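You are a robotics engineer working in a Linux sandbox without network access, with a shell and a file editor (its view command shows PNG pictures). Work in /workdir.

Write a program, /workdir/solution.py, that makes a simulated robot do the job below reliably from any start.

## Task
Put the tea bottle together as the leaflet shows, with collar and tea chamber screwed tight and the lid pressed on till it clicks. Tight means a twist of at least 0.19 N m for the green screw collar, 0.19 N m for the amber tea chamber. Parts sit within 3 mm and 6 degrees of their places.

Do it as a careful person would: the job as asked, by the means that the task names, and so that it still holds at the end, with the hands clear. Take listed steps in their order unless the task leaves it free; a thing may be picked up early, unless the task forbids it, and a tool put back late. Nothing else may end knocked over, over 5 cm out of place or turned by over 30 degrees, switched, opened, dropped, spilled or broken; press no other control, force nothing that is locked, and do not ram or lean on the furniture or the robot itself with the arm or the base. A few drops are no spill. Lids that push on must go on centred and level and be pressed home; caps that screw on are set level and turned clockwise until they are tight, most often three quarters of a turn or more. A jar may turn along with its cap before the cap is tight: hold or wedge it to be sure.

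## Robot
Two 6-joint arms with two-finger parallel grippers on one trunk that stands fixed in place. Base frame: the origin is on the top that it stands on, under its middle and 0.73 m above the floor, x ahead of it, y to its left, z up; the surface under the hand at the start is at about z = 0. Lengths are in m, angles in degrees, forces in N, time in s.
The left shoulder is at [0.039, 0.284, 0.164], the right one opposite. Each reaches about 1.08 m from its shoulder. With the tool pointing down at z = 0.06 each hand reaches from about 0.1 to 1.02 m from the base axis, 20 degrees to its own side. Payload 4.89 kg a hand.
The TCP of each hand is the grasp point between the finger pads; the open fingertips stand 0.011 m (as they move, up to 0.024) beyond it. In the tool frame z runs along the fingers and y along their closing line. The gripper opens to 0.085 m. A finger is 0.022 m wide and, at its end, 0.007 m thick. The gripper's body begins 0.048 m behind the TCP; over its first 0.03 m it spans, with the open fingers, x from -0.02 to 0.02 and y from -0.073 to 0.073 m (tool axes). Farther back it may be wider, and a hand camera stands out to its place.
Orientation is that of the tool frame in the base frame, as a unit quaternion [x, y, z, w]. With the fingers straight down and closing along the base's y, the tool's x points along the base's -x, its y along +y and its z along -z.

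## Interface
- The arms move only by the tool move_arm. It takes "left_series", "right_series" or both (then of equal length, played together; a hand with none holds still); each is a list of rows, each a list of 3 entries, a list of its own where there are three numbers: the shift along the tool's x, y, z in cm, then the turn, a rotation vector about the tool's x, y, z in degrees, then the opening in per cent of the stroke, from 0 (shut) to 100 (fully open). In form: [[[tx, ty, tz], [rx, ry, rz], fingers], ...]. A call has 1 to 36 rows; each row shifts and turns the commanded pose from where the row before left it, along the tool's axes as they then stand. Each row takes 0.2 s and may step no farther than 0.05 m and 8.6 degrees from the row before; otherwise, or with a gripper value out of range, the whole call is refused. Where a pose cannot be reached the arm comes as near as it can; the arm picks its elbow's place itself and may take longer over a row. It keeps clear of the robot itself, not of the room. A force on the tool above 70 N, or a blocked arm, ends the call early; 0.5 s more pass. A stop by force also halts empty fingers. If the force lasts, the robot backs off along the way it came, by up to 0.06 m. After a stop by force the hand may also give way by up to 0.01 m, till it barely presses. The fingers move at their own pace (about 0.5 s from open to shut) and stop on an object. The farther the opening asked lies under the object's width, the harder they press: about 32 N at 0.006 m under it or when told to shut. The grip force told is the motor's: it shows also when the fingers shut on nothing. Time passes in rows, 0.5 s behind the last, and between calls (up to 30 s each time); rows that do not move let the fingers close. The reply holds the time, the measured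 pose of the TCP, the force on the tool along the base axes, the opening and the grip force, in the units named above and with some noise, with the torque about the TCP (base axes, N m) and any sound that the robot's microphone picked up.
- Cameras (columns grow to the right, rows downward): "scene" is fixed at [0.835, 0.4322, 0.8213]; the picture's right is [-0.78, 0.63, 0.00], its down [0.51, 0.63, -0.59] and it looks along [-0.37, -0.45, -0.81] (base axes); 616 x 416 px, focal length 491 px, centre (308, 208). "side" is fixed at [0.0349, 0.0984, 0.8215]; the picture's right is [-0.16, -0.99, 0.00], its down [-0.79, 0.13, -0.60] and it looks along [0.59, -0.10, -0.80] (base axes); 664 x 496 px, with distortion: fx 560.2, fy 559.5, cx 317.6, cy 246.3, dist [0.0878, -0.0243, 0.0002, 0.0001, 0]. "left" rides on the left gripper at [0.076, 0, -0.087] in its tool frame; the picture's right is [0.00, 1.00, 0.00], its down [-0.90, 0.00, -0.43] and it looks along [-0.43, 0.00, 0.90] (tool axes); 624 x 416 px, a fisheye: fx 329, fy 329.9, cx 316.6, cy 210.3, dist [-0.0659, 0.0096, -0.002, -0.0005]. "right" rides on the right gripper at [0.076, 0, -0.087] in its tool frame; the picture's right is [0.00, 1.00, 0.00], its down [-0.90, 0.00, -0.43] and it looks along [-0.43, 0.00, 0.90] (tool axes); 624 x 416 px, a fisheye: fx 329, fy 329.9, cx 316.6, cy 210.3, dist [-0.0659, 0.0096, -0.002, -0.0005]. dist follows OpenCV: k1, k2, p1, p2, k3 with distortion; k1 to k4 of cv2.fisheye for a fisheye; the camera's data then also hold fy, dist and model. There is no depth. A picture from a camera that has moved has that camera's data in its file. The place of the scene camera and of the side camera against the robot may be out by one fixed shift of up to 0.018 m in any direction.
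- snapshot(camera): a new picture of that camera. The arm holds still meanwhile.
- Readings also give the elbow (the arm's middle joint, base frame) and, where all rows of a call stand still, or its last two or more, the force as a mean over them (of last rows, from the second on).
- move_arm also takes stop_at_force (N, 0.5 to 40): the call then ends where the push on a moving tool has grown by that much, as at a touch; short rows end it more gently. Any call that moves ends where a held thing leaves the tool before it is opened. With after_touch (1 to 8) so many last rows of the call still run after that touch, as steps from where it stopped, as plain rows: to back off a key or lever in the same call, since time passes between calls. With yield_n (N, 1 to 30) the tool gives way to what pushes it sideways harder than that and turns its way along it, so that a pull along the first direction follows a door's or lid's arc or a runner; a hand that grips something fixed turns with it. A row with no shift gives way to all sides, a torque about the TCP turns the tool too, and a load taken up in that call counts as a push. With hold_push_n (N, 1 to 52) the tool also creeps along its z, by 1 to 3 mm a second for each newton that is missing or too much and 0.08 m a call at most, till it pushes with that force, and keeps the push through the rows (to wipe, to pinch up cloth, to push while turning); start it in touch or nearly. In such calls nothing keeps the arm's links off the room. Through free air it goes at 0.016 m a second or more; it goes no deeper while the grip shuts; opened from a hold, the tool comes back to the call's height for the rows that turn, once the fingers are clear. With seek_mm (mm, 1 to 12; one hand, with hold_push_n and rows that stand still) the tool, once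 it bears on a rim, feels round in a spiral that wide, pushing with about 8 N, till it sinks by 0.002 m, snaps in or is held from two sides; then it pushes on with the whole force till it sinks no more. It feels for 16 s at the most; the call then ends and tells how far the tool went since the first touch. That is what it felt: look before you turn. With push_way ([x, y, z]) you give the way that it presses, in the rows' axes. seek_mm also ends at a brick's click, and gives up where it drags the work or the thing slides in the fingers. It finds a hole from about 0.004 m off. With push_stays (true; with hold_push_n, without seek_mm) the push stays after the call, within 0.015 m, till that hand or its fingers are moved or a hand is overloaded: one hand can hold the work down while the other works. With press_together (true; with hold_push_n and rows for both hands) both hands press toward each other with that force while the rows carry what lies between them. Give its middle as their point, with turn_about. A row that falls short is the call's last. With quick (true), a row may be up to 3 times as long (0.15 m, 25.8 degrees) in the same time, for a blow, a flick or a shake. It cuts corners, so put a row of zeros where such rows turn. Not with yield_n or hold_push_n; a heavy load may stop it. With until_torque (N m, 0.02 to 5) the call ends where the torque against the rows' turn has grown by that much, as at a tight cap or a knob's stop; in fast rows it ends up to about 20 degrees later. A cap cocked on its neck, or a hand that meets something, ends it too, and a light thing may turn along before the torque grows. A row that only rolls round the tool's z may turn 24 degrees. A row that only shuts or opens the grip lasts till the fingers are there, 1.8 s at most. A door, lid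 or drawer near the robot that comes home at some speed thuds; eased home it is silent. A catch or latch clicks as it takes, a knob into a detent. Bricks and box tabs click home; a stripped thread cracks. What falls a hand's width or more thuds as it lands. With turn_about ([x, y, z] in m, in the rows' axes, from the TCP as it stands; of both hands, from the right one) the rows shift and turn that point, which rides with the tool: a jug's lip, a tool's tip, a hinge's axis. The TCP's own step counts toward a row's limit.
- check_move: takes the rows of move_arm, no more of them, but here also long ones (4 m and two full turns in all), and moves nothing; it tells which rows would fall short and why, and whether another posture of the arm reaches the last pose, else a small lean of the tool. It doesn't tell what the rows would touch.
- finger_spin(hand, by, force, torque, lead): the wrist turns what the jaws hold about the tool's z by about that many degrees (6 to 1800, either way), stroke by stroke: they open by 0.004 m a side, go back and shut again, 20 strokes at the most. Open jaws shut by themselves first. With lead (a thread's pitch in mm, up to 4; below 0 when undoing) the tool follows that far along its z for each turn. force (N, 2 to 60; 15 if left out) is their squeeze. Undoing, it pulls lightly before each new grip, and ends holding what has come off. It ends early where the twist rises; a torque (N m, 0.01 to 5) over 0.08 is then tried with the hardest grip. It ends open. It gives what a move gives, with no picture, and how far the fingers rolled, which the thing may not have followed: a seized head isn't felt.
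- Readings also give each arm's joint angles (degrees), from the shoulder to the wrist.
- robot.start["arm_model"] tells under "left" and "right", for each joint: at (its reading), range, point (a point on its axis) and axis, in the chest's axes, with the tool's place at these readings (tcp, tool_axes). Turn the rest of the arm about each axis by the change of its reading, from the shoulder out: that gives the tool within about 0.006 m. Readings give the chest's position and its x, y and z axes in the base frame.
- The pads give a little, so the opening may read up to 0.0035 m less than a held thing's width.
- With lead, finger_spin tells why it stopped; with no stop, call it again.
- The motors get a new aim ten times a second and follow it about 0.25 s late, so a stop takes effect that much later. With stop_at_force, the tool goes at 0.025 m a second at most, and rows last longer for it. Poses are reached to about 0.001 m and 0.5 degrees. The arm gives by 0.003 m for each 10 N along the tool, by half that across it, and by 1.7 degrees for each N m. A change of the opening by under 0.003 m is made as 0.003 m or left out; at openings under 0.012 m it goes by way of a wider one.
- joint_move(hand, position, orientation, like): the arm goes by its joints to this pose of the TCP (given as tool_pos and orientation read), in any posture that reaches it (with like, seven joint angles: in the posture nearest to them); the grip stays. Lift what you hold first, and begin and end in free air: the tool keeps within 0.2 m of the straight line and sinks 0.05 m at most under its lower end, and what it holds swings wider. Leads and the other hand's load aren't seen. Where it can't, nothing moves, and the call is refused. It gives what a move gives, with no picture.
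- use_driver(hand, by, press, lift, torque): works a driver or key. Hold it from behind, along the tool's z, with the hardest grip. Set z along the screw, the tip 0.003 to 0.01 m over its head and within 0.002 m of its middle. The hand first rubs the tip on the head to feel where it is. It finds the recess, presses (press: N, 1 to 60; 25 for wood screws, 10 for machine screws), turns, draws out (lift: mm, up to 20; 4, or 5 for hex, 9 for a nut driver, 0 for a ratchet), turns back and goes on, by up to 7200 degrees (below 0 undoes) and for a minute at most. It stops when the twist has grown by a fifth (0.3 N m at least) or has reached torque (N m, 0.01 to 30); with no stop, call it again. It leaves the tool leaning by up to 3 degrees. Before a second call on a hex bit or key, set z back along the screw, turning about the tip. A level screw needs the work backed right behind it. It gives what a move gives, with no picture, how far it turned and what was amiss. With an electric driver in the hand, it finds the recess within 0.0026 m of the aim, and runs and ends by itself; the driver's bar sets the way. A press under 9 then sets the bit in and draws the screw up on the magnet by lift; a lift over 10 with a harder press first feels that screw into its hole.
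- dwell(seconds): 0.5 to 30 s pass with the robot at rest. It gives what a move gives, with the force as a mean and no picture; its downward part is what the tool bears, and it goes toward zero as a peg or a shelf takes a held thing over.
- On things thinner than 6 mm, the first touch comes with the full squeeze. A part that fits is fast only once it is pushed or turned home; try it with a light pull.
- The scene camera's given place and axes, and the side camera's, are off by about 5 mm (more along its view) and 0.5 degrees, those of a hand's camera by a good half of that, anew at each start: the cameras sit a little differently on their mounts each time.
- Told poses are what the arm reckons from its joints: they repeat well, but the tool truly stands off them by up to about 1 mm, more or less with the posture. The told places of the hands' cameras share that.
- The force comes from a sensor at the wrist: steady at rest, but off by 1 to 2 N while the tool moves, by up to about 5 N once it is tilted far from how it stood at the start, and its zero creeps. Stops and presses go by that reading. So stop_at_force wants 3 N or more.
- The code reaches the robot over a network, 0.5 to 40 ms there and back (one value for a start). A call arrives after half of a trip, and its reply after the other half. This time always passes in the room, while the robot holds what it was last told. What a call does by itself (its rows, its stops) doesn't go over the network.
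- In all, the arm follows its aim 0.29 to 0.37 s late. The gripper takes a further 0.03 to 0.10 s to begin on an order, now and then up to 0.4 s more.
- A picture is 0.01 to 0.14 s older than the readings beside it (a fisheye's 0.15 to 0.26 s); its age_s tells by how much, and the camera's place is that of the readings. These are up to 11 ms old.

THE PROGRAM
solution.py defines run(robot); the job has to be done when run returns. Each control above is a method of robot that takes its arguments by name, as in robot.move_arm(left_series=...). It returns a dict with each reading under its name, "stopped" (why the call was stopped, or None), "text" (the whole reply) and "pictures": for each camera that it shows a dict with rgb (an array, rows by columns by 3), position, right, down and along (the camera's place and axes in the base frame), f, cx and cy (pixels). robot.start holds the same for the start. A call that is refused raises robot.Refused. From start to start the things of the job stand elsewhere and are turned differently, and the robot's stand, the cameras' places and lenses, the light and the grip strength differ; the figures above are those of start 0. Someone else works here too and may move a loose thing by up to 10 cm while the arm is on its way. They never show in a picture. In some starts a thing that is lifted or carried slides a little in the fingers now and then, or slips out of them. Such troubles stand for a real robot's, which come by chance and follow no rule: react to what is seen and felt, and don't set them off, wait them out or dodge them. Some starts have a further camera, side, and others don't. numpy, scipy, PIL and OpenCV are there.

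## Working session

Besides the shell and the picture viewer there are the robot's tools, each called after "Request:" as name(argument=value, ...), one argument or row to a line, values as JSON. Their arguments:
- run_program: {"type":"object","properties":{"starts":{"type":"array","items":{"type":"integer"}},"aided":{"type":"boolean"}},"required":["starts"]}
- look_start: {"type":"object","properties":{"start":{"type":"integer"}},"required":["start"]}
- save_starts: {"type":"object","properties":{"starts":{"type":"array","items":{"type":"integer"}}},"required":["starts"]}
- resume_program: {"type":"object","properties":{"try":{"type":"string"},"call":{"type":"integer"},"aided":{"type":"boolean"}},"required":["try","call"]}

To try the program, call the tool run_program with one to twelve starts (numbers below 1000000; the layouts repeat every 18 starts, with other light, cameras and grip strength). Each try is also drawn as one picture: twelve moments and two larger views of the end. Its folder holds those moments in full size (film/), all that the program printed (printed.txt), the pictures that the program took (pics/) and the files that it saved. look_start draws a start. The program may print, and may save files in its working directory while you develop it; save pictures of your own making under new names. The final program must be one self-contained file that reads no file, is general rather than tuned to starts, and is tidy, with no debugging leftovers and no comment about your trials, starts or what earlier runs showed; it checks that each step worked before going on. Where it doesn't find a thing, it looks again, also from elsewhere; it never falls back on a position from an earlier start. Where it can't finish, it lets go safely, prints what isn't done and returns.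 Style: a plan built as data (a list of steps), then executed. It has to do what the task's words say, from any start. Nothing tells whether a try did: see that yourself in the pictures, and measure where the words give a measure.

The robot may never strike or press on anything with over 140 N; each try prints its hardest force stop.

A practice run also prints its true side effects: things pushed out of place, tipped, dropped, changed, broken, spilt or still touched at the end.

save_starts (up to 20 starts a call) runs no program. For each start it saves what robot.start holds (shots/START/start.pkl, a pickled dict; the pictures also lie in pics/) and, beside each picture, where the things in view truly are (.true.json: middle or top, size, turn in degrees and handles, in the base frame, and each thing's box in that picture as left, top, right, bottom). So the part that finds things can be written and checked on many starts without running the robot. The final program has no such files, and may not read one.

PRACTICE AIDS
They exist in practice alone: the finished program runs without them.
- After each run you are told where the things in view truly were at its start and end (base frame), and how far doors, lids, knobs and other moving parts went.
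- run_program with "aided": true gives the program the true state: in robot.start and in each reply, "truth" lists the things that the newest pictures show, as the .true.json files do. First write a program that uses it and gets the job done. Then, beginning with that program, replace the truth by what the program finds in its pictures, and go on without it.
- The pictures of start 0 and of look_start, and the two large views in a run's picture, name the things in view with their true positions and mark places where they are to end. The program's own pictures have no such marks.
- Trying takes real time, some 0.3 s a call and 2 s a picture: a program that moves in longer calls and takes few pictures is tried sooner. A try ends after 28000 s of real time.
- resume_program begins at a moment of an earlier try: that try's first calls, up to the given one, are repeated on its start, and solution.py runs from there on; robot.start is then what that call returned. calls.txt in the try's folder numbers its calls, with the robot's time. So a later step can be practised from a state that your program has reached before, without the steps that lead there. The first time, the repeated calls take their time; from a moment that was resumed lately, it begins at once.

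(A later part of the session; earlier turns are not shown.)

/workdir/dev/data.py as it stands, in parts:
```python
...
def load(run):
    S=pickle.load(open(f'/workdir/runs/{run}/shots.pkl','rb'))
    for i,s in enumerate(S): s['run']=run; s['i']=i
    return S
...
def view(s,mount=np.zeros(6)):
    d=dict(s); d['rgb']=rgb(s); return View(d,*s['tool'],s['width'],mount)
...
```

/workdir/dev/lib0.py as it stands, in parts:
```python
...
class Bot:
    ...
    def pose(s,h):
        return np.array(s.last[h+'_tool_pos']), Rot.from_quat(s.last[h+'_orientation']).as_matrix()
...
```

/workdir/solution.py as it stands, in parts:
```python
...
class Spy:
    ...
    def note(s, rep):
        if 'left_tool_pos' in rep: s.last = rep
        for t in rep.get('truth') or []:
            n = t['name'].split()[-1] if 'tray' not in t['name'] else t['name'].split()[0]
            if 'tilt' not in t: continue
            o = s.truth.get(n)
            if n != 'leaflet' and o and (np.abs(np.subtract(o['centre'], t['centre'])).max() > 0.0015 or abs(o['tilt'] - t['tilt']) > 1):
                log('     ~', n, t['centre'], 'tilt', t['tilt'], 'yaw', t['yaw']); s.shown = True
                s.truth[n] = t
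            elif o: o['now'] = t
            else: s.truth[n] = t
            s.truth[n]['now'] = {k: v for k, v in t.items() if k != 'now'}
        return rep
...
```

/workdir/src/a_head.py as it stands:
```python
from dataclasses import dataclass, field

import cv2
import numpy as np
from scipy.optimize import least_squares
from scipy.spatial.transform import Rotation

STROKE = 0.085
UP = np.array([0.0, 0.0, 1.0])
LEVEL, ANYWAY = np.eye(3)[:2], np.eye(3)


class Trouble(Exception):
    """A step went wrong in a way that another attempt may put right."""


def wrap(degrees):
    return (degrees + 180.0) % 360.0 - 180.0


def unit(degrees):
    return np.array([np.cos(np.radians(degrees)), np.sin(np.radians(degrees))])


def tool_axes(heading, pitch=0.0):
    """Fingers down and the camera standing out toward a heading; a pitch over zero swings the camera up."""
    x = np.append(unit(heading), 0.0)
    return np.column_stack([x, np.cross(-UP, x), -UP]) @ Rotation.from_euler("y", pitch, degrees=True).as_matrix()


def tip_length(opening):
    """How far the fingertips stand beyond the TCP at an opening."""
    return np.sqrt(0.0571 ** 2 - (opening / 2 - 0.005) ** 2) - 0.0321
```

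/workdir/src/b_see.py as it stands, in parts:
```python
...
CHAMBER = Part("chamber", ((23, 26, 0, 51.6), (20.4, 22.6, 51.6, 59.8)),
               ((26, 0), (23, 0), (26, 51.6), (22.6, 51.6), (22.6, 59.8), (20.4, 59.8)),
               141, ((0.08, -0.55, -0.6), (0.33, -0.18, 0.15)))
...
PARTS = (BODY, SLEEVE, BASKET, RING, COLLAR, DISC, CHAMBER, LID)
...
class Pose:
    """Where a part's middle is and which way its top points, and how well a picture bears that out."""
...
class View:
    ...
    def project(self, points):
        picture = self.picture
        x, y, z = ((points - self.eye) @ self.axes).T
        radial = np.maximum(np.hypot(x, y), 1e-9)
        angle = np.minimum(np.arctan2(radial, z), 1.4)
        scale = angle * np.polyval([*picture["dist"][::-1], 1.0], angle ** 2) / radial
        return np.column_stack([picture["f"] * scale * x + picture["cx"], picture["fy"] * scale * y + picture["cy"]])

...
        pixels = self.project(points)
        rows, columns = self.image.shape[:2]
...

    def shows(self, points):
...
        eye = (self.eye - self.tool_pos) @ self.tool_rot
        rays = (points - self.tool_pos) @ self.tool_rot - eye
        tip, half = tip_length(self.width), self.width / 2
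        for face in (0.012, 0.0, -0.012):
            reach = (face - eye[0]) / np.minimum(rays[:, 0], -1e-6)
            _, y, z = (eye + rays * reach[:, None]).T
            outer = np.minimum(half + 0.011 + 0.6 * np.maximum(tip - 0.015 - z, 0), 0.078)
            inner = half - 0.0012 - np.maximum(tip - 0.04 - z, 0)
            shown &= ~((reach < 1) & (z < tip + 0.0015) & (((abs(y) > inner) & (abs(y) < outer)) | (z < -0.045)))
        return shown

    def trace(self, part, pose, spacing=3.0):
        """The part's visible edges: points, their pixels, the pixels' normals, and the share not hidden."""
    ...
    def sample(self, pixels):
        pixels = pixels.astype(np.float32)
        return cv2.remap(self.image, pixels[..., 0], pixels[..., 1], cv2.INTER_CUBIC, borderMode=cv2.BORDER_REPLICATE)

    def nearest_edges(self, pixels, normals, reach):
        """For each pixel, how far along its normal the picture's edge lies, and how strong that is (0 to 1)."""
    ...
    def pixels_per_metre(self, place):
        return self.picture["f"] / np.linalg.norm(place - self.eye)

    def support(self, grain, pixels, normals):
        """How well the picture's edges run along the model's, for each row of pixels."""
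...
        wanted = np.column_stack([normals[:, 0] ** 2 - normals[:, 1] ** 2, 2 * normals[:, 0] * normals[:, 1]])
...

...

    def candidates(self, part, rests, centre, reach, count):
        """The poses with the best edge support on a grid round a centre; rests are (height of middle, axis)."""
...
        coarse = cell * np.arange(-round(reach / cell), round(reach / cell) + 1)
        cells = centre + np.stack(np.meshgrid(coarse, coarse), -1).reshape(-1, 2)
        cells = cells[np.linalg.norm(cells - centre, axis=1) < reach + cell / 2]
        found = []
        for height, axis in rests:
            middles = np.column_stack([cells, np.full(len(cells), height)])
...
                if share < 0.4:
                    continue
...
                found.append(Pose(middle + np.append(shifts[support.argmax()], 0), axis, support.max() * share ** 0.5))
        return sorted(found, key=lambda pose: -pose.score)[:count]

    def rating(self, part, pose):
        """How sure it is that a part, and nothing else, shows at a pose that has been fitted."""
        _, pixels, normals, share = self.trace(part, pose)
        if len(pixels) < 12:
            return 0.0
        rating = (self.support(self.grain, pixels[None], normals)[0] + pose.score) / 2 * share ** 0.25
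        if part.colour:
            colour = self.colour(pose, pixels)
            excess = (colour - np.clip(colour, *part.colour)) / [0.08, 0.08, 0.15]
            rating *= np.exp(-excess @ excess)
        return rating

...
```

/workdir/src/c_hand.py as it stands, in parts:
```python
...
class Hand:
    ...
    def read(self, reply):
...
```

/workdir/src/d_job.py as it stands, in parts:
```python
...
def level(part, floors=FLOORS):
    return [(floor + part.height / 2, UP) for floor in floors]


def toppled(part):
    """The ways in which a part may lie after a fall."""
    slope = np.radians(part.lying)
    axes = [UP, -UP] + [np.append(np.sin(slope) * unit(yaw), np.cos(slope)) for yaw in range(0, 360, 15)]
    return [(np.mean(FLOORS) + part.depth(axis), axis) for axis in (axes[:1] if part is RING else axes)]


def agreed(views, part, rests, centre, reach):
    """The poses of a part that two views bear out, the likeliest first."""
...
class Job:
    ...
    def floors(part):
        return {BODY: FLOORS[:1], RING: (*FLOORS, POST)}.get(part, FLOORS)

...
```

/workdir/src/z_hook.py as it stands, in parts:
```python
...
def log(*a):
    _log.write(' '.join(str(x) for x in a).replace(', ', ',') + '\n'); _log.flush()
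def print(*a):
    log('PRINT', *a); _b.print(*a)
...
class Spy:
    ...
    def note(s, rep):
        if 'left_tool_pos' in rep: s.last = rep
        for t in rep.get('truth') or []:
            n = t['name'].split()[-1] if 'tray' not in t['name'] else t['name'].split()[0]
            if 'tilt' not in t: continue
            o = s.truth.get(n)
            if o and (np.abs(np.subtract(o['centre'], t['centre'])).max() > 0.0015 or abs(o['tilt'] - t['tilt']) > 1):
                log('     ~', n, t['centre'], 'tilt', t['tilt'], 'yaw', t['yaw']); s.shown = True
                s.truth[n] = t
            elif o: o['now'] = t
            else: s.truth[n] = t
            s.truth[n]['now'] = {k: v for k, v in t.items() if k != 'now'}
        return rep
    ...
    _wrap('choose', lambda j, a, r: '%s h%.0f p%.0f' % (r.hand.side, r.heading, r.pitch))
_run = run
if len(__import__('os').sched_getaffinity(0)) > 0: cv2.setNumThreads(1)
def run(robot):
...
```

Request:
run_program(
  starts=[0],
  aided=true,
)

```text
start 0: the program ran to its end; ended at 864 s after 401 calls; force stops 0; side effects: none; picture: runs/024_start0/film.png
truly, at the start (base frame, m): tea bottle body middle [0.488, -0.027, 0.063], turned 101.0 degrees; teal grip sleeve middle [0.481, -0.234, 0.034], turned 92.0 degrees; steel strainer basket middle [0.478, -0.158, 0.038], turned 92.0 degrees; orange seal ring middle [0.578, -0.154, 0.021], turned 92.0 degrees; steel sieve disc middle [0.548, 0.235, 0.022], turned 94.0 degrees; green screw collar middle [0.553, 0.159, 0.028], turned 94.0 degrees; amber tea chamber middle [0.453, 0.152, 0.037], turned 94.0 degrees; tea bottle lid middle [0.448, 0.228, 0.015], turned 94.0 degrees; grey tea bottle tray middle [0.529, -0.194, 0.012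], turned 92.0 degrees; cream tea bottle tray middle [0.5, 0.194, 0.007], turned 94.0 degrees
truly, at the end (base frame, m): tea bottle body middle [0.488, -0.027, 0.063], turned 101.0 degrees; teal grip sleeve middle [0.487, -0.027, 0.038], turned 133.0 degrees; steel strainer basket middle [0.478, -0.158, 0.038], turned 92.0 degrees; orange seal ring middle [0.578, -0.154, 0.021], turned 92.0 degrees; steel sieve disc middle [0.548, 0.235, 0.022], turned 94.0 degrees; green screw collar middle [0.553, 0.159, 0.028], turned 94.0 degrees; amber tea chamber middle [0.453, 0.152, 0.037], turned 94.0 degrees; tea bottle lid middle [0.448, 0.228, 0.015], turned 94.0 degrees; yellow t-shirt middle [0.317, -0.535, 0.011], its own corners (two of the hem, then the upper outer ends) [[0.207, -0.563, 0.013], [0.208, -0.487, 0.008], [0.287, -0.469, 0.009], [0.288, -0.598, 0.011]], the middle of its top edge [0.205, -0.54, 0.009], 28% lying open; tea bottle leaflet middle [0.203, 0.078, 0.133], turned 91.0 degrees; cream tea bottle tray middle [0.5, 0.194, 0.007], turned 94.0 degrees; grey tea bottle tray middle [0.529, -0.194, 0.012], turned 92.0 degrees
the bottle doesn't show clearly
the sleeve is nowhere to be seen
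the sleeve is nowhere to be seen
```

```bash
cd /workdir; cat > sm.sh <<'E'
#!/bin/bash
# sm.sh run [cols]: the log without calls
grep -v '^#\|^     ~' /workdir/runs/$1/log.txt | sed 's/^     //; s/  */ /g; s/\[ /[/g; s/ \]/]/g' | cut -c1-${2:-170}
E
chmod +x sm.sh; ./sm.sh 024_start0
```

```text
===== survey 
> survey 
 sleeve [481.1 -231.6 34.6] tilt 0.0 sc 0.64 ERR [0.1 2.4 0.6] ttilt 0
 lid [445.3 226.1 15.] tilt 0.0 sc 0.62 ERR [-2.7 -1.9 -0.] ttilt 0
 ring [578.6 -153.1 21.3] tilt 0.0 sc 0.59 ERR [0.6 0.9 0.3] ttilt 0
 collar [550.4 157.9 28.] tilt 0.0 sc 0.54 ERR [-2.6 -1.1 0.] ttilt 0
 basket [478.2 -155.7 38.6] tilt 0.0 sc 0.51 ERR [0.2 2.3 0.6] ttilt 0
 disc [551.3 235. 21.9] tilt 0.0 sc 0.50 ERR [3.3 0. -0.1] ttilt 0
 body [484.8 -27.3 62.5] tilt 0.0 sc 0.44 ERR [-3.2 -0.3 -0.5] ttilt 0
 chamber [451.6 150.7 36.9] tilt 0.0 sc 0.40 ERR [-1.4 -1.3 -0.1] ttilt 0
===== calibrate left
> spot_bottle 2.4 [486.8 -28.8 62.5] tilt 0.0 sc 0.00 ERR [-1.2 -1.8 -0.5] ttilt 0
> calibrate left [0.8 0.7 -3.7 -0.5 2.6 -4.3] body [487.9 -27.8 62.5] tilt 0.0 sc 0.00 ERR [-0.1 -0.8 -0.5] ttilt 0
===== calibrate right
> spot_bottle 2.6 [490.3 -27.1 62.5] tilt 0.0 sc 0.00 ERR [2.3 -0.1 -0.5] ttilt 0
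> calibrate right [-0.1 -2.3 -3.1 -0. 6.6 -4.7] body [487. -27.4 62.5] tilt 0.0 sc 0.00 ERR [-1. -0.4 -0.5] ttilt 0
===== put sleeve
-- take sleeve
> choose sleeve right h225 p0
> spot sleeve [530.3 -193.9 34.6] tilt 0.0 sc 0.50 ERR [-0.7 0.1 0.6] ttilt 0
> choose sleeve right h180 p0
> spot sleeve [530.2 -193.5 34.6] tilt 0.0 sc 0.58 ERR [-0.8 0.5 0.6] ttilt 0
> spot sleeve [530.5 -193.8 34.6] tilt 0.0 sc 0.57 ERR [-0.5 0.2 0.6] ttilt 0
-- line_up sleeve
> measure_held sleeve [538.8 3.3 173.] tilt 0.2 sc 0.57 ERR [-1.2 0.3 1.] ttilt 0
> spot_bottle 0.4 [486.6 -27.2 62.5] tilt 0.0 sc 0.00 ERR [-1.4 -0.2 -0.5] ttilt 0
> measure_held sleeve [539.4 1.7 172.6] tilt 0.3 sc 0.57 ERR [-0.6 -0.3 0.6] ttilt 0
> spot_bottle 0.4 [486.9 -27.4 62.5] tilt 0.0 sc 0.00 ERR [-1.1 -0.4 -0.5] ttilt 0
> line_up sleeve [-12.4 21.9 65.7]
-- lower sleeve
-- on_bottle sleeve
> spot_bottle None [486.9 -27.4 62.5] tilt 0.0 sc 0.00 ERR [-1.1 -0.4 -0.5] ttilt 0
-- search body
> search body [488.1 -28.5 62.5] tilt 0.0 sc 0.35 ERR [0.1 -1.5 -0.5] ttilt 0
> spot_bottle None [488.1 -28.5 62.5] tilt 0.0 sc 0.35 ERR [0.1 -1.5 -0.5] ttilt 0
-- search body
> search body [487.9 -28.9 62.5] tilt 0.0 sc 0.40 ERR [-0.1 -1.9 -0.5] ttilt 0
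> spot_bottle None [487.9 -28.9 62.5] tilt 0.0 sc 0.40 ERR [-0.1 -1.9 -0.5] ttilt 0
-- search body
> search body [487.6 -28.6 62.5] tilt 0.0 sc 0.40 ERR [-0.4 -1.6 -0.5] ttilt 0
> spot_bottle None [487.6 -28.6 62.5] tilt 0.0 sc 0.40 ERR [-0.4 -1.6 -0.5] ttilt 0
-- search body
> search body [487.9 -28.5 62.5] tilt 0.0 sc 0.39 ERR [-0.1 -1.5 -0.5] ttilt 0
> spot_bottle None [487.9 -28.5 62.5] tilt 0.0 sc 0.39 ERR [-0.1 -1.5 -0.5] ttilt 0
-- search body
> search body [487.8 -28.9 62.5] tilt 0.0 sc 0.40 ERR [-0.2 -1.9 -0.5] ttilt 0
> spot_bottle None [487.8 -28.9 62.5] tilt 0.0 sc 0.40 ERR [-0.2 -1.9 -0.5] ttilt 0
-- search body
> search body [487.7 -28.7 62.5] tilt 0.0 sc 0.39 ERR [-0.3 -1.7 -0.5] ttilt 0
PRINT the bottle doesn't show clearly
===== put sleeve
-- take sleeve
> choose sleeve right h150 p0
> spot sleeve None
-- search sleeve
PRINT the sleeve is nowhere to be seen
===== put sleeve
-- take sleeve
> choose sleeve right h150 p0
> spot sleeve None
-- search sleeve
PRINT the sleeve is nowhere to be seen
cpu 690
```

```bash
cd /workdir && python3 - <<'E'
s=open('src/b_see.py').read()
a=s.index("    def candidates"); b=s.index("    def rating")
s=s[:a]+'''    def candidates(self, part, rests, centre, reach, count):
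        """The poses with the best edge support on a grid round a centre; rests are (height of middle, axis)."""
        scale = self.pixels_per_metre(np.append(centre, rests[0][0]))
        step = np.clip((2.4 if len(rests) > 2 else 1.6) / scale, 0.0015, 0.003)
        cell = 20 * step
        fine = np.arange(-9.5, 10) * step
        shifts = np.stack(np.meshgrid(fine, fine), -1).reshape(-1, 2).astype(np.float32)
        grain = cv2.GaussianBlur(self.grain, (0, 0), 0.5 * step * scale)
        coarse = cell * np.arange(-round(reach / cell), round(reach / cell) + 1)
        cells = centre + np.stack(np.meshgrid(coarse, coarse), -1).reshape(-1, 2)
        cells = cells[np.linalg.norm(cells - centre, axis=1) < reach + cell / 2]
        found = []
        for height, axis in rests:
            middles = np.column_stack([cells, np.full(len(cells), height)])
            for middle in middles[self.frames(middles) & (np.linalg.norm(middles - self.eye, axis=1) < 0.6)]:
                points, pixels, normals, share = self.trace(part, Pose(middle, axis), 6.0)
                if share < 0.4:
                    continue
                slopes = np.float32([(self.project(points + 0.001 * way) - pixels).ravel() / 0.001 for way in LEVEL])
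                shifted = (np.float32(pixels).ravel() + shifts @ slopes).reshape(len(shifts), -1, 2)
                support = self.support(grain, shifted, normals)
                found.append(Pose(middle + np.append(shifts[support.argmax()], 0), axis, support.max() * share ** 0.5))
        return sorted(found, key=lambda pose: -pose.score)[:count]

'''+s[b:]
s=s.replace('''    def shows(self, points):
        """Which points lie in the picture and not behind the gripper."""
        pixels = self.project(points)
        rows, columns = self.image.shape[:2]
        shown = (pixels > 3).all(1) & (pixels < [columns - 4, rows - 4]).all(1)
        shown &= np.hypot(*(pixels - [self.picture["cx"], self.picture["cy"]]).T) < 0.95 * self.picture["f"]
''','''    def frames(self, points):
        """Which points lie within the picture."""
        pixels = self.project(points)
        rows, columns = self.image.shape[:2]
        inside = (pixels > 3).all(1) & (pixels < [columns - 4, rows - 4]).all(1)
        return inside & (np.hypot(*(pixels - [self.picture["cx"], self.picture["cy"]]).T) < 0.95 * self.picture["f"])

    def shows(self, points):
        """Which points lie within the picture and not behind the gripper."""
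        shown = self.frames(points)
''')
s=s.replace('''        pixels = pixels.astype(np.float32)
        found = cv2.remap(grain, pixels[..., 0], pixels[..., 1], cv2.INTER_LINEAR)
        wanted = np.column_stack([normals[:, 0] ** 2 - normals[:, 1] ** 2, 2 * normals[:, 0] * normals[:, 1]])
        return found.reshape(len(found), -1) @ wanted.ravel() / len(normals)''','''        found = cv2.remap(grain, np.asarray(pixels, np.float32), None, cv2.INTER_LINEAR)
        wanted = np.column_stack([normals[:, 0] ** 2 - normals[:, 1] ** 2, 2 * normals[:, 0] * normals[:, 1]])
        return found.reshape(len(found), -1) @ np.float32(wanted).ravel() / len(normals)''')
open('src/b_see.py','w').write(s)
h=open('src/z_hook.py').read()
h=h.replace("if n != 'leaflet' and o and","if o and")
h=h.replace("_run = run\n","_run = run\n",1)
open('src/z_hook.py','w').write(h)
E
cd dev && sed -i "s#exec(open('/workdir/src/a_head.py').read()+open('/workdir/src/b_see.py').read())#exec(''.join(open('/workdir/src/'+f).read() for f in ('a_head.py','b_see.py','c_hand.py','d_job.py')))#" data.py && cat > t5.py <<'E'
from data import *
import time,cProfile,pstats
S=load('024_start0')
V=[view(s) for s in S[:4]]
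t=time.time()
for part in PARTS:
    r=agreed(V,part,level(part,Job.floors(part)[-1:]),np.array([.36,0]),.4); print(part.name,[(np.round(p.xy*1000),round(p.score,2)) for p in r[:5]],round(time.time()-t,1))
t=time.time()
cProfile.run("r=agreed(V[2:],CHAMBER,toppled(CHAMBER),np.array([.48,0]),.18)",'/tmp/p'); print(time.time()-t,[(np.round(p.xy*1000),round(p.tilt),round(p.score,2)) for p in r[:5]])
pstats.Stats('/tmp/p').sort_stats('cumtime').print_stats(14)
E
python3 t5.py 2>&1 | cut -c1-150 | sed 's/np.float..//g; s/array//g' | grep -v '^$'; grep -n 'overlook\|leaf' ../runs/024_start0/log.txt | head
```

```text
body [(([485., -27.]), (0.44)), (([484., -28.]), (0.44)), (([490., -25.]), (0.41)), (([488., -28.]),
sleeve [(([ 481., -231.]), (0.64)), (([ 481., -232.]), (0.64)), (([ 488., -235.]), (0.37)), (([ 479.
basket [(([ 478., -156.]), (0.51)), (([ 478., -155.]), (0.51)), (([219., 151.]), (0.33)), (([238., 1
ring [(([ 579., -153.]), (0.59)), (([ 579., -153.]), (0.58)), (([ 578., -152.]), (0.56)), (([ 577., 
collar [(([550., 158.]), (0.54)), (([550., 158.]), (0.52)), (([556., 161.]), (0.52)), (([556., 161.]
disc [(([543., 233.]), (0.5)), (([545., 233.]), (0.5))] 6.8
chamber [(([452., 151.]), (0.39)), (([452., 151.]), (0.39)), (([450., 151.]), (0.35)), (([456., 154.
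lid [(([445., 226.]), (0.62)), (([447., 226.]), (0.62)), (([452., 230.]), (0.44)), (([489., -28.]), 
3.6222074031829834 [(([458., 164.]), 90, (0.29)), (([458., 164.]), 90, (0.29)), (([456., 152.]), 180, (0.
Wed Dec 30 22:41:22 2026    /tmp/p
         2397889 function calls (2397707 primitive calls) in 3.621 seconds
   Ordered by: cumulative time
   List reduced from 181 to 14 due to restriction <14>
   ncalls  tottime  percall  cumtime  percall filename:lineno(function)
        1    0.000    0.000    3.621    3.621 {built-in method builtins.exec}
        1    0.000    0.000    3.620    3.620 <string>:1(<module>)
        1    0.001    0.001    3.619    3.619 <string>:565(agreed)
        2    0.107    0.054    2.667    1.334 <string>:288(candidates)
     2310    0.057    0.000    2.594    0.001 <string>:220(trace)
     2310    0.297    0.000    1.928    0.001 <string>:136(outline)
       78    0.000    0.000    0.951    0.012 <string>:324(match)
       78    0.052    0.001    0.830    0.011 <string>:249(fit)
     2310    0.304    0.000    0.707    0.000 <string>:118(hidden_by)
     4620    0.033    0.000    0.554    0.000 <string>:108(frame)
    13860    0.151    0.000    0.468    0.000 <string>:143(circle)
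    11684    0.232    0.000    0.464    0.000 <string>:191(project)
     1854    0.043    0.000    0.428    0.000 <string>:274(support)
```

```bash
cd /workdir && ls && wc -l src/*.py && cat src/a_head.py src/b_see.py
```

```text
__pycache__
b.sh
dev
lg.sh
pics
runs
shots
sm.sh
solution.py
src
start0
summ.py
v
   33 src/a_head.py
  331 src/b_see.py
  282 src/b_see_old.py
  148 src/c_hand.py
  547 src/d_job.py
  110 src/x1.py
   29 src/x2.py
   34 src/x3.py
   32 src/x4.py
   38 src/x5.py
   49 src/x6.py
   23 src/x7.py
   99 src/z_hook.py
 1755 total
from dataclasses import dataclass, field

import cv2
import numpy as np
from scipy.optimize import least_squares
from scipy.spatial.transform import Rotation

STROKE = 0.085
UP = np.array([0.0, 0.0, 1.0])
LEVEL, ANYWAY = np.eye(3)[:2], np.eye(3)


class Trouble(Exception):
    """A step went wrong in a way that another attempt may put right."""


def wrap(degrees):
    return (degrees + 180.0) % 360.0 - 180.0


def unit(degrees):
    return np.array([np.cos(np.radians(degrees)), np.sin(np.radians(degrees))])


def tool_axes(heading, pitch=0.0):
    """Fingers down and the camera standing out toward a heading; a pitch over zero swings the camera up."""
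    x = np.append(unit(heading), 0.0)
    return np.column_stack([x, np.cross(-UP, x), -UP]) @ Rotation.from_euler("y", pitch, degrees=True).as_matrix()


def tip_length(opening):
    """How far the fingertips stand beyond the TCP at an opening."""
    return np.sqrt(0.0571 ** 2 - (opening / 2 - 0.005) ** 2) - 0.0321


# ---------------------------------------------------------------- the parts

@dataclass(frozen=True, eq=False)
class Part:
    """A solid of revolution. Sizes are in mm, heights from the part's own foot."""
    name: str
    tubes: tuple            # (inner radius, outer radius, from, to) of its opaque walls
    edges: tuple            # (radius, height) of the circles that show in a picture
    seat: float = 0.0       # height of its foot in the finished bottle
    colour: tuple = ()      # least and most redness, blueness and brightness against the surroundings
    lying: float = 90.0     # tilt at which it comes to rest on its side
    glass: tuple = ()       # its clear walls

    @property
    def height(self):
        return max(tube[3] for tube in self.tubes + self.glass) / 1000

    @property
    def radius(self):
        return max(tube[1] for tube in self.tubes) / 1000

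    def depth(self, axis):
        """How far it reaches below its middle when its top points along an axis."""
        rims = np.array([(outer, z) for _, outer, *ends in self.tubes for z in ends]) / 1000
        return np.max(rims[:, 0] * np.hypot(*axis[:2]) - (rims[:, 1] - self.height / 2) * axis[2])


BODY = Part("body", ((0, 27.8, 0, 10.5),), ((27.8, 0), (27.8, 10.5), (24.5, 104.5), (20.9, 125), (16.6, 125)),
            colour=((-0.45, -0.15, -0.8), (-0.05, 0.05, -0.15)), glass=((22, 24.5, 10.5, 104.5), (16.6, 20.9, 112, 125)))
SLEEVE = Part("sleeve", ((25.4, 28, 0, 55.3),), ((28, 0), (25.4, 0), (28, 55.3), (25.4, 55.3)),
              10, ((-1.6, -0.12, -0.9), (-0.6, 0.2, 0.6)))
BASKET = Part("basket", ((0, 13.6, 0, 25), (13.5, 14.5, 25, 51), (15, 20.4, 51, 52), (15.4, 16.5, 52, 63.2)),
              ((13.6, 0), (20.4, 52), (15.4, 63.2)), 75, ((-0.25, -0.08, -0.9), (0.03, 0.17, -0.1)), 82.5)
RING = Part("ring", ((17.5, 20.9, 0, 3.4),), (), 127, ((0.12, -0.8, -0.6), (0.6, 0.05, 0.2)))
COLLAR = Part("collar", ((22, 25.5, 0, 28), (19.8, 20.9, 28, 42)),
              ((25.5, 0), (22, 0), (25.5, 28), (22.1, 30.1), (20.9, 42), (19.8, 42)),
              113, ((-0.55, -0.22, -1.3), (-0.1, 0.05, -0.33)))
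DISC = Part("disc", ((0, 18.7, 0, 2), (0, 5.4, 2, 26.5), (0, 5.8, 26.5, 29.8)), ((18.7, 2), (5.8, 29.4)),
            141, ((-0.2, -0.05, -0.6), (0.0, 0.14, -0.12)), 114)
CHAMBER = Part("chamber", ((23, 26, 0, 51.6), (20.4, 22.6, 51.6, 59.8)),
               ((26, 0), (23, 0), (26, 51.6), (22.6, 51.6), (22.6, 59.8), (20.4, 59.8)),
               141, ((0.08, -0.55, -0.6), (0.33, -0.18, 0.15)))
LID = Part("lid", ((23.5, 26.9, 0, 13.5), (0, 25, 13.5, 15.9)),
           ((26.9, 0), (23.5, 0), (26.9, 13.5), (25, 15.9), (21.1, 15.9)),
           193, ((-0.6, -0.17, -1.1), (-0.15, 0.07, -0.4)))
PARTS = (BODY, SLEEVE, BASKET, RING, COLLAR, DISC, CHAMBER, LID)


def assembly(parts):
    """The body with some parts in their seats, as one solid."""
    return Part("bottle",
                tuple((inner, outer, low + part.seat, high + part.seat)
                      for part in parts for inner, outer, low, high in part.tubes),
                tuple((radius, height + part.seat) for part in parts for radius, height in part.edges),
                glass=BODY.glass)


@dataclass
class Pose:
    """Where a part's middle is and which way its top points, and how well a picture bears that out."""
    middle: np.ndarray
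    axis: np.ndarray = field(default_factory=UP.copy)
    score: float = 0.0

    @property
    def xy(self):
        return self.middle[:2]

    @property
    def tilt(self):
        return np.degrees(np.arccos(np.clip(self.axis[2], -1, 1)))

    def frame(self):
        side = np.cross(self.axis, [1.0, 0, 0] if abs(self.axis[0]) < 0.8 else [0, 1.0, 0])
        side /= np.linalg.norm(side)
        return np.column_stack([side, np.cross(self.axis, side), self.axis])


def standing(part, xy, foot):
    return Pose(np.append(xy, foot + part.height / 2))


def hidden_by(part, pose, points, eye):
    """Which points have one of a part's walls between them and the eye."""
    frame, foot = pose.frame(), pose.middle - pose.axis * part.height / 2
    points = (points - foot) @ frame * 1000
    rays = (eye - foot) @ frame * 1000 - points
    rays /= np.linalg.norm(rays, axis=1, keepdims=True)
    hidden = np.zeros(len(points), bool)
    rise = np.where(abs(rays[:, 2]) < 1e-6, 1e-6, rays[:, 2])
    nearest = -(points[:, :2] * rays[:, :2]).sum(1) / np.maximum((rays[:, :2] ** 2).sum(1), 1e-9)
    for inner, outer, low, high in part.tubes:
        ends = (np.array([[low + 0.1], [high - 0.1]]) - points[:, 2]) / rise
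        enter, leave = np.maximum(ends.min(0), 0.0), ends.max(0)
        radii = [np.hypot(*(points[:, :2] + rays[:, :2] * t[:, None]).T)
                 for t in (enter, leave, np.clip(nearest, enter, leave))]
        hidden |= (leave > enter) & (radii[2] < outer - 0.1) & (np.maximum(radii[0], radii[1]) > inner + 0.1)
    return hidden


def outline(part, pose, eye, spacing=3.0):
    """Points and tangents (base frame) along the edges of a part that can be seen from the eye."""
    frame = pose.frame()
    foot = pose.middle - pose.axis * part.height / 2
    near = frame.T @ (eye - foot) * 1000
    points, tangents = [], []

    def circle(radius, height):
        angle = np.linspace(0, 2 * np.pi, int(2 * np.pi * radius / spacing), endpoint=False)
        cos, sin = np.cos(angle), np.sin(angle)
        return np.column_stack([radius * cos, radius * sin, 0 * cos + height]), np.column_stack([-sin, cos, 0 * cos])

    if part is RING:
        inner, outer, _, thickness = part.tubes[0]
        core, along = circle((inner + outer) / 2, thickness / 2)
        across = np.cross(along, near - core)
        across *= thickness / 2 / np.linalg.norm(across, axis=1, keepdims=True)
        return foot + np.vstack([core + across, core - across]) @ frame.T / 1000, np.vstack([along, along]) @ frame.T
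    for radius, height in part.edges:
        spots, along = circle(radius, height)
        points.append(spots)
        tangents.append(along)
    away = np.hypot(*near[:2])
    for _, radius, low, high in part.tubes + part.glass:
        if away > radius and high - low > 5:
            heights = np.arange(low + spacing / 2, high, spacing)
            for angle in np.arctan2(near[1], near[0]) + np.array([1, -1]) * np.arccos(radius / away):
                points.append([[radius * np.cos(angle), radius * np.sin(angle), z] for z in heights])
                tangents.append(np.tile(UP, (len(heights), 1)))
    points, tangents = foot + np.vstack(points) @ frame.T / 1000, np.vstack(tangents) @ frame.T
    seen = ~hidden_by(part, pose, points, eye)
    return points[seen], tangents[seen]


# ---------------------------------------------------------------- seeing

class View:
    """A picture from a hand camera, with the hand's state at that moment."""

    def __init__(self, picture, tool_pos, tool_rot, width, mount):
        self.picture, self.tool_pos, self.tool_rot, self.width = picture, tool_pos, tool_rot, width
        self.image = np.sqrt(cv2.GaussianBlur(picture["rgb"].astype(np.float32), (0, 0), 0.6) / 255 + 0.02)
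        self.screens = []           # (part, pose) of what stands in the way
        self.remount(mount)
        across, down = (cv2.Sobel(self.image, cv2.CV_32F, *order, scale=1 / 8) for order in ((1, 0), (0, 1)))
        xx, yy, xy = (across ** 2).sum(2), (down ** 2).sum(2), (across * down).sum(2)
        slope = np.sqrt(xx + yy) + 1e-6
        self.grain = np.dstack([xx - yy, 2 * xy]) / (slope * (slope + 0.03))[..., None]

    def remount(self, mount):
        """Correct the camera's told place by a shift and a turn in its own axes."""
        axes = np.column_stack([self.picture[name] for name in ("right", "down", "along")])
        self.eye = np.array(self.picture["position"]) + axes @ mount[:3]
        self.axes = axes @ Rotation.from_rotvec(mount[3:]).as_matrix()

    def project(self, points):
        picture = self.picture
        x, y, z = ((points - self.eye) @ self.axes).T
        radial = np.maximum(np.hypot(x, y), 1e-9)
        angle = np.minimum(np.arctan2(radial, z), 1.4)
        scale = angle * np.polyval([*picture["dist"][::-1], 1.0], angle ** 2) / radial
        return np.column_stack([picture["f"] * scale * x + picture["cx"], picture["fy"] * scale * y + picture["cy"]])

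    def frames(self, points):
        """Which points lie within the picture."""
        pixels = self.project(points)
        rows, columns = self.image.shape[:2]
        inside = (pixels > 3).all(1) & (pixels < [columns - 4, rows - 4]).all(1)
        return inside & (np.hypot(*(pixels - [self.picture["cx"], self.picture["cy"]]).T) < 0.95 * self.picture["f"])

    def shows(self, points):
        """Which points lie within the picture and not behind the gripper."""
        shown = self.frames(points)
        eye = (self.eye - self.tool_pos) @ self.tool_rot
        rays = (points - self.tool_pos) @ self.tool_rot - eye
        tip, half = tip_length(self.width), self.width / 2
        for face in (0.012, 0.0, -0.012):
            reach = (face - eye[0]) / np.minimum(rays[:, 0], -1e-6)
            _, y, z = (eye + rays * reach[:, None]).T
            outer = np.minimum(half + 0.011 + 0.6 * np.maximum(tip - 0.015 - z, 0), 0.078)
            inner = half - 0.0012 - np.maximum(tip - 0.04 - z, 0)
            shown &= ~((reach < 1) & (z < tip + 0.0015) & (((abs(y) > inner) & (abs(y) < outer)) | (z < -0.045)))
        return shown

    def trace(self, part, pose, spacing=3.0):
        """The part's visible edges: points, their pixels, the pixels' normals, and the share not hidden."""
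        points, tangents = outline(part, pose, self.eye, spacing)
        shown = self.shows(points)
        for screen in self.screens:
            shown &= ~hidden_by(*screen, points, self.eye)
        points, tangents = points[shown], tangents[shown]
        pixels = self.project(points)
        along = self.project(points + 0.0005 * tangents) - pixels
        normals = along[:, ::-1] * [1, -1] / np.maximum(np.linalg.norm(along, axis=1, keepdims=True), 1e-9)
        return points, pixels, normals, shown.mean()

    def sample(self, pixels):
        pixels = pixels.astype(np.float32)
        return cv2.remap(self.image, pixels[..., 0], pixels[..., 1], cv2.INTER_CUBIC, borderMode=cv2.BORDER_REPLICATE)

    def nearest_edges(self, pixels, normals, reach):
        """For each pixel, how far along its normal the picture's edge lies, and how strong that is (0 to 1)."""
        offsets = np.arange(-reach - 1.0, reach + 1.01, 0.5)
        colours = self.sample(pixels[:, None] + normals[:, None] * offsets[:, None])
        slope = np.linalg.norm(colours[:, 2:] - colours[:, :-2], axis=2)
        before, here, after = slope[:, :-2], slope[:, 1:-1], slope[:, 2:]
        offsets = offsets[2:-2]
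        merit = ((here >= before) & (here > after)) * here / (here + 0.03) * np.exp(-0.5 * (offsets / reach) ** 2)
        best = np.arange(len(pixels)), merit.argmax(1)
        before, here, after = before[best], here[best], after[best]
        between = 0.25 * (after - before) / np.maximum(2 * here - before - after, 1e-6)
        return offsets[best[1]] + np.clip(between, -0.25, 0.25), (merit[best] > 0) * here / (here + 0.03)

    def fit(self, part, pose, shifts, turns=(), reaches=(5, 3, 2, 1.5, 1.5)):
        """Move a pose along the given directions and about the given axes till its edges meet the picture's."""
        pose = Pose(pose.middle.copy(), pose.axis.copy())
        shifts, turns = np.reshape(shifts, (-1, 3)), np.reshape(turns, (-1, 3)) / part.radius
        for reach in reaches:
            points, pixels, normals, share = self.trace(part, pose, 2.0)
            if len(points) < 20:
                return pose
            gaps, strength = self.nearest_edges(pixels, normals, reach)
            motions = [*shifts, *(np.cross(turn, points - pose.middle) for turn in turns)]
            slopes = np.column_stack([((self.project(points + 1e-4 * motion) - pixels) * normals).sum(1) / 1e-4
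                                      for motion in motions])
            step = np.zeros(len(motions))
            for _ in range(4):
                weights = strength ** 2 / (1 + ((gaps - slopes @ step) / (0.3 * reach)) ** 2)
                weighted = slopes.T * weights
                step = np.linalg.solve(weighted @ slopes + 1e4 * np.eye(len(step)), weighted @ gaps)
            pose.middle += step[:len(shifts)] @ shifts
            pose.axis = Rotation.from_rotvec(step[len(shifts):] @ turns).apply(pose.axis)
        pose.score = np.mean(strength * np.exp(-0.5 * ((gaps - slopes @ step) / 0.7) ** 2))
        return pose

    def pixels_per_metre(self, place):
        return self.picture["f"] / np.linalg.norm(place - self.eye)

    def support(self, grain, pixels, normals):
        """How well the picture's edges run along the model's, for each row of pixels."""
        found = cv2.remap(grain, np.asarray(pixels, np.float32), None, cv2.INTER_LINEAR)
        wanted = np.column_stack([normals[:, 0] ** 2 - normals[:, 1] ** 2, 2 * normals[:, 0] * normals[:, 1]])
        return found.reshape(len(found), -1) @ np.float32(wanted).ravel() / len(normals)

    def colour(self, pose, pixels):
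        """Redness, blueness and brightness against the surroundings, just inside a part's outline."""
        hull = cv2.convexHull(pixels.astype(np.float32))[:, 0]
        inward = pixels.mean(0) - hull
        inward *= 0.0017 * self.pixels_per_metre(pose.middle) / np.linalg.norm(inward, axis=1, keepdims=True)
        inside, outside = np.median(2 * np.log(np.maximum(self.sample(np.stack([hull + inward, hull - 3 * inward])), 0.1)), 1)
        return np.array([inside[0] - inside[1], inside[2] - inside[1], inside[1] - outside[1]])

    def candidates(self, part, rests, centre, reach, count):
        """The poses with the best edge support on a grid round a centre; rests are (height of middle, axis)."""
        scale = self.pixels_per_metre(np.append(centre, rests[0][0]))
        step = np.clip((2.4 if len(rests) > 2 else 1.6) / scale, 0.0015, 0.003)
        cell = 20 * step
        fine = np.arange(-9.5, 10) * step
        shifts = np.stack(np.meshgrid(fine, fine), -1).reshape(-1, 2).astype(np.float32)
        grain = cv2.GaussianBlur(self.grain, (0, 0), 0.5 * step * scale)
        coarse = cell * np.arange(-round(reach / cell), round(reach / cell) + 1)
        cells = centre + np.stack(np.meshgrid(coarse, coarse), -1).reshape(-1, 2)
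        cells = cells[np.linalg.norm(cells - centre, axis=1) < reach + cell / 2]
        found = []
        for height, axis in rests:
            middles = np.column_stack([cells, np.full(len(cells), height)])
            for middle in middles[self.frames(middles) & (np.linalg.norm(middles - self.eye, axis=1) < 0.6)]:
                points, pixels, normals, share = self.trace(part, Pose(middle, axis), 6.0)
                if share < 0.4:
                    continue
                slopes = np.float32([(self.project(points + 0.001 * way) - pixels).ravel() / 0.001 for way in LEVEL])
                shifted = (np.float32(pixels).ravel() + shifts @ slopes).reshape(len(shifts), -1, 2)
                support = self.support(grain, shifted, normals)
                found.append(Pose(middle + np.append(shifts[support.argmax()], 0), axis, support.max() * share ** 0.5))
        return sorted(found, key=lambda pose: -pose.score)[:count]

    def rating(self, part, pose):
        """How sure it is that a part, and nothing else, shows at a pose that has been fitted."""
        _, pixels, normals, share = self.trace(part, pose)
        if len(pixels) < 12:
            return 0.0
        rating = (self.support(self.grain, pixels[None], normals)[0] + pose.score) / 2 * share ** 0.25
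        if part.colour:
            colour = self.colour(pose, pixels)
            excess = (colour - np.clip(colour, *part.colour)) / [0.08, 0.08, 0.15]
            rating *= np.exp(-excess @ excess)
        return rating

    def match(self, part, pose, shifts=LEVEL, turns=(), reaches=(5, 3, 2, 1.5, 1.5)):
        """A fitted pose with its rating as the score."""
        pose = self.fit(part, pose, shifts, turns, reaches)
        pose.score = self.rating(part, pose)
        return pose


def calibrate(sightings, poses, mount):
    """The camera's error on its mount, from standing parts seen from several sides; poses are put right too."""
    parts = list(poses)
    size = 6 + 2 * len(parts)
    doubt = np.array([0.003] * 3 + [0.006] * 3)
    mount = mount.copy()
    for reach in (5, 4, 3, 2, 2, 1.5, 1.5):
        slopes, gaps, strength = [], [], []
        for view, part in sightings:
            view.remount(mount)
            points, pixels, normals, _ = view.trace(part, poses[part], 2.0)
            if len(points) < 20:
                continue
            motions = [*-view.axes.T, *(np.cross(points - view.eye, axis) for axis in view.axes.T), *np.eye(3)[:2]]
            column = 6 + 2 * parts.index(part)
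            block = np.zeros((len(points), size))
            block[:, [*range(6), column, column + 1]] = np.column_stack(
                [((view.project(points + 1e-4 * motion) - pixels) * normals).sum(1) / 1e-4 for motion in motions])
            found = view.nearest_edges(pixels, normals, reach)
            for gathered, more in zip((slopes, gaps, strength), (block, *found)):
                gathered.append(more)
        slopes, gaps, strength = np.vstack(slopes), np.concatenate(gaps), np.concatenate(strength)
        prior = np.append(doubt ** -2, np.full(size - 6, 1e3))
        step = np.zeros(size)
        for _ in range(4):
            weighted = slopes.T * strength ** 2 / (1 + ((gaps - slopes @ step) / (0.3 * reach)) ** 2)
            step = np.linalg.solve(weighted @ slopes + np.diag(prior),
                                   weighted @ gaps - prior * np.append(mount, np.zeros(size - 6)))
        mount += step[:6]
        for part, shift in zip(parts, step[6:].reshape(-1, 2)):
            poses[part].middle[:2] += shift
    for view, _ in sightings:
        view.remount(mount)
    return mount
```

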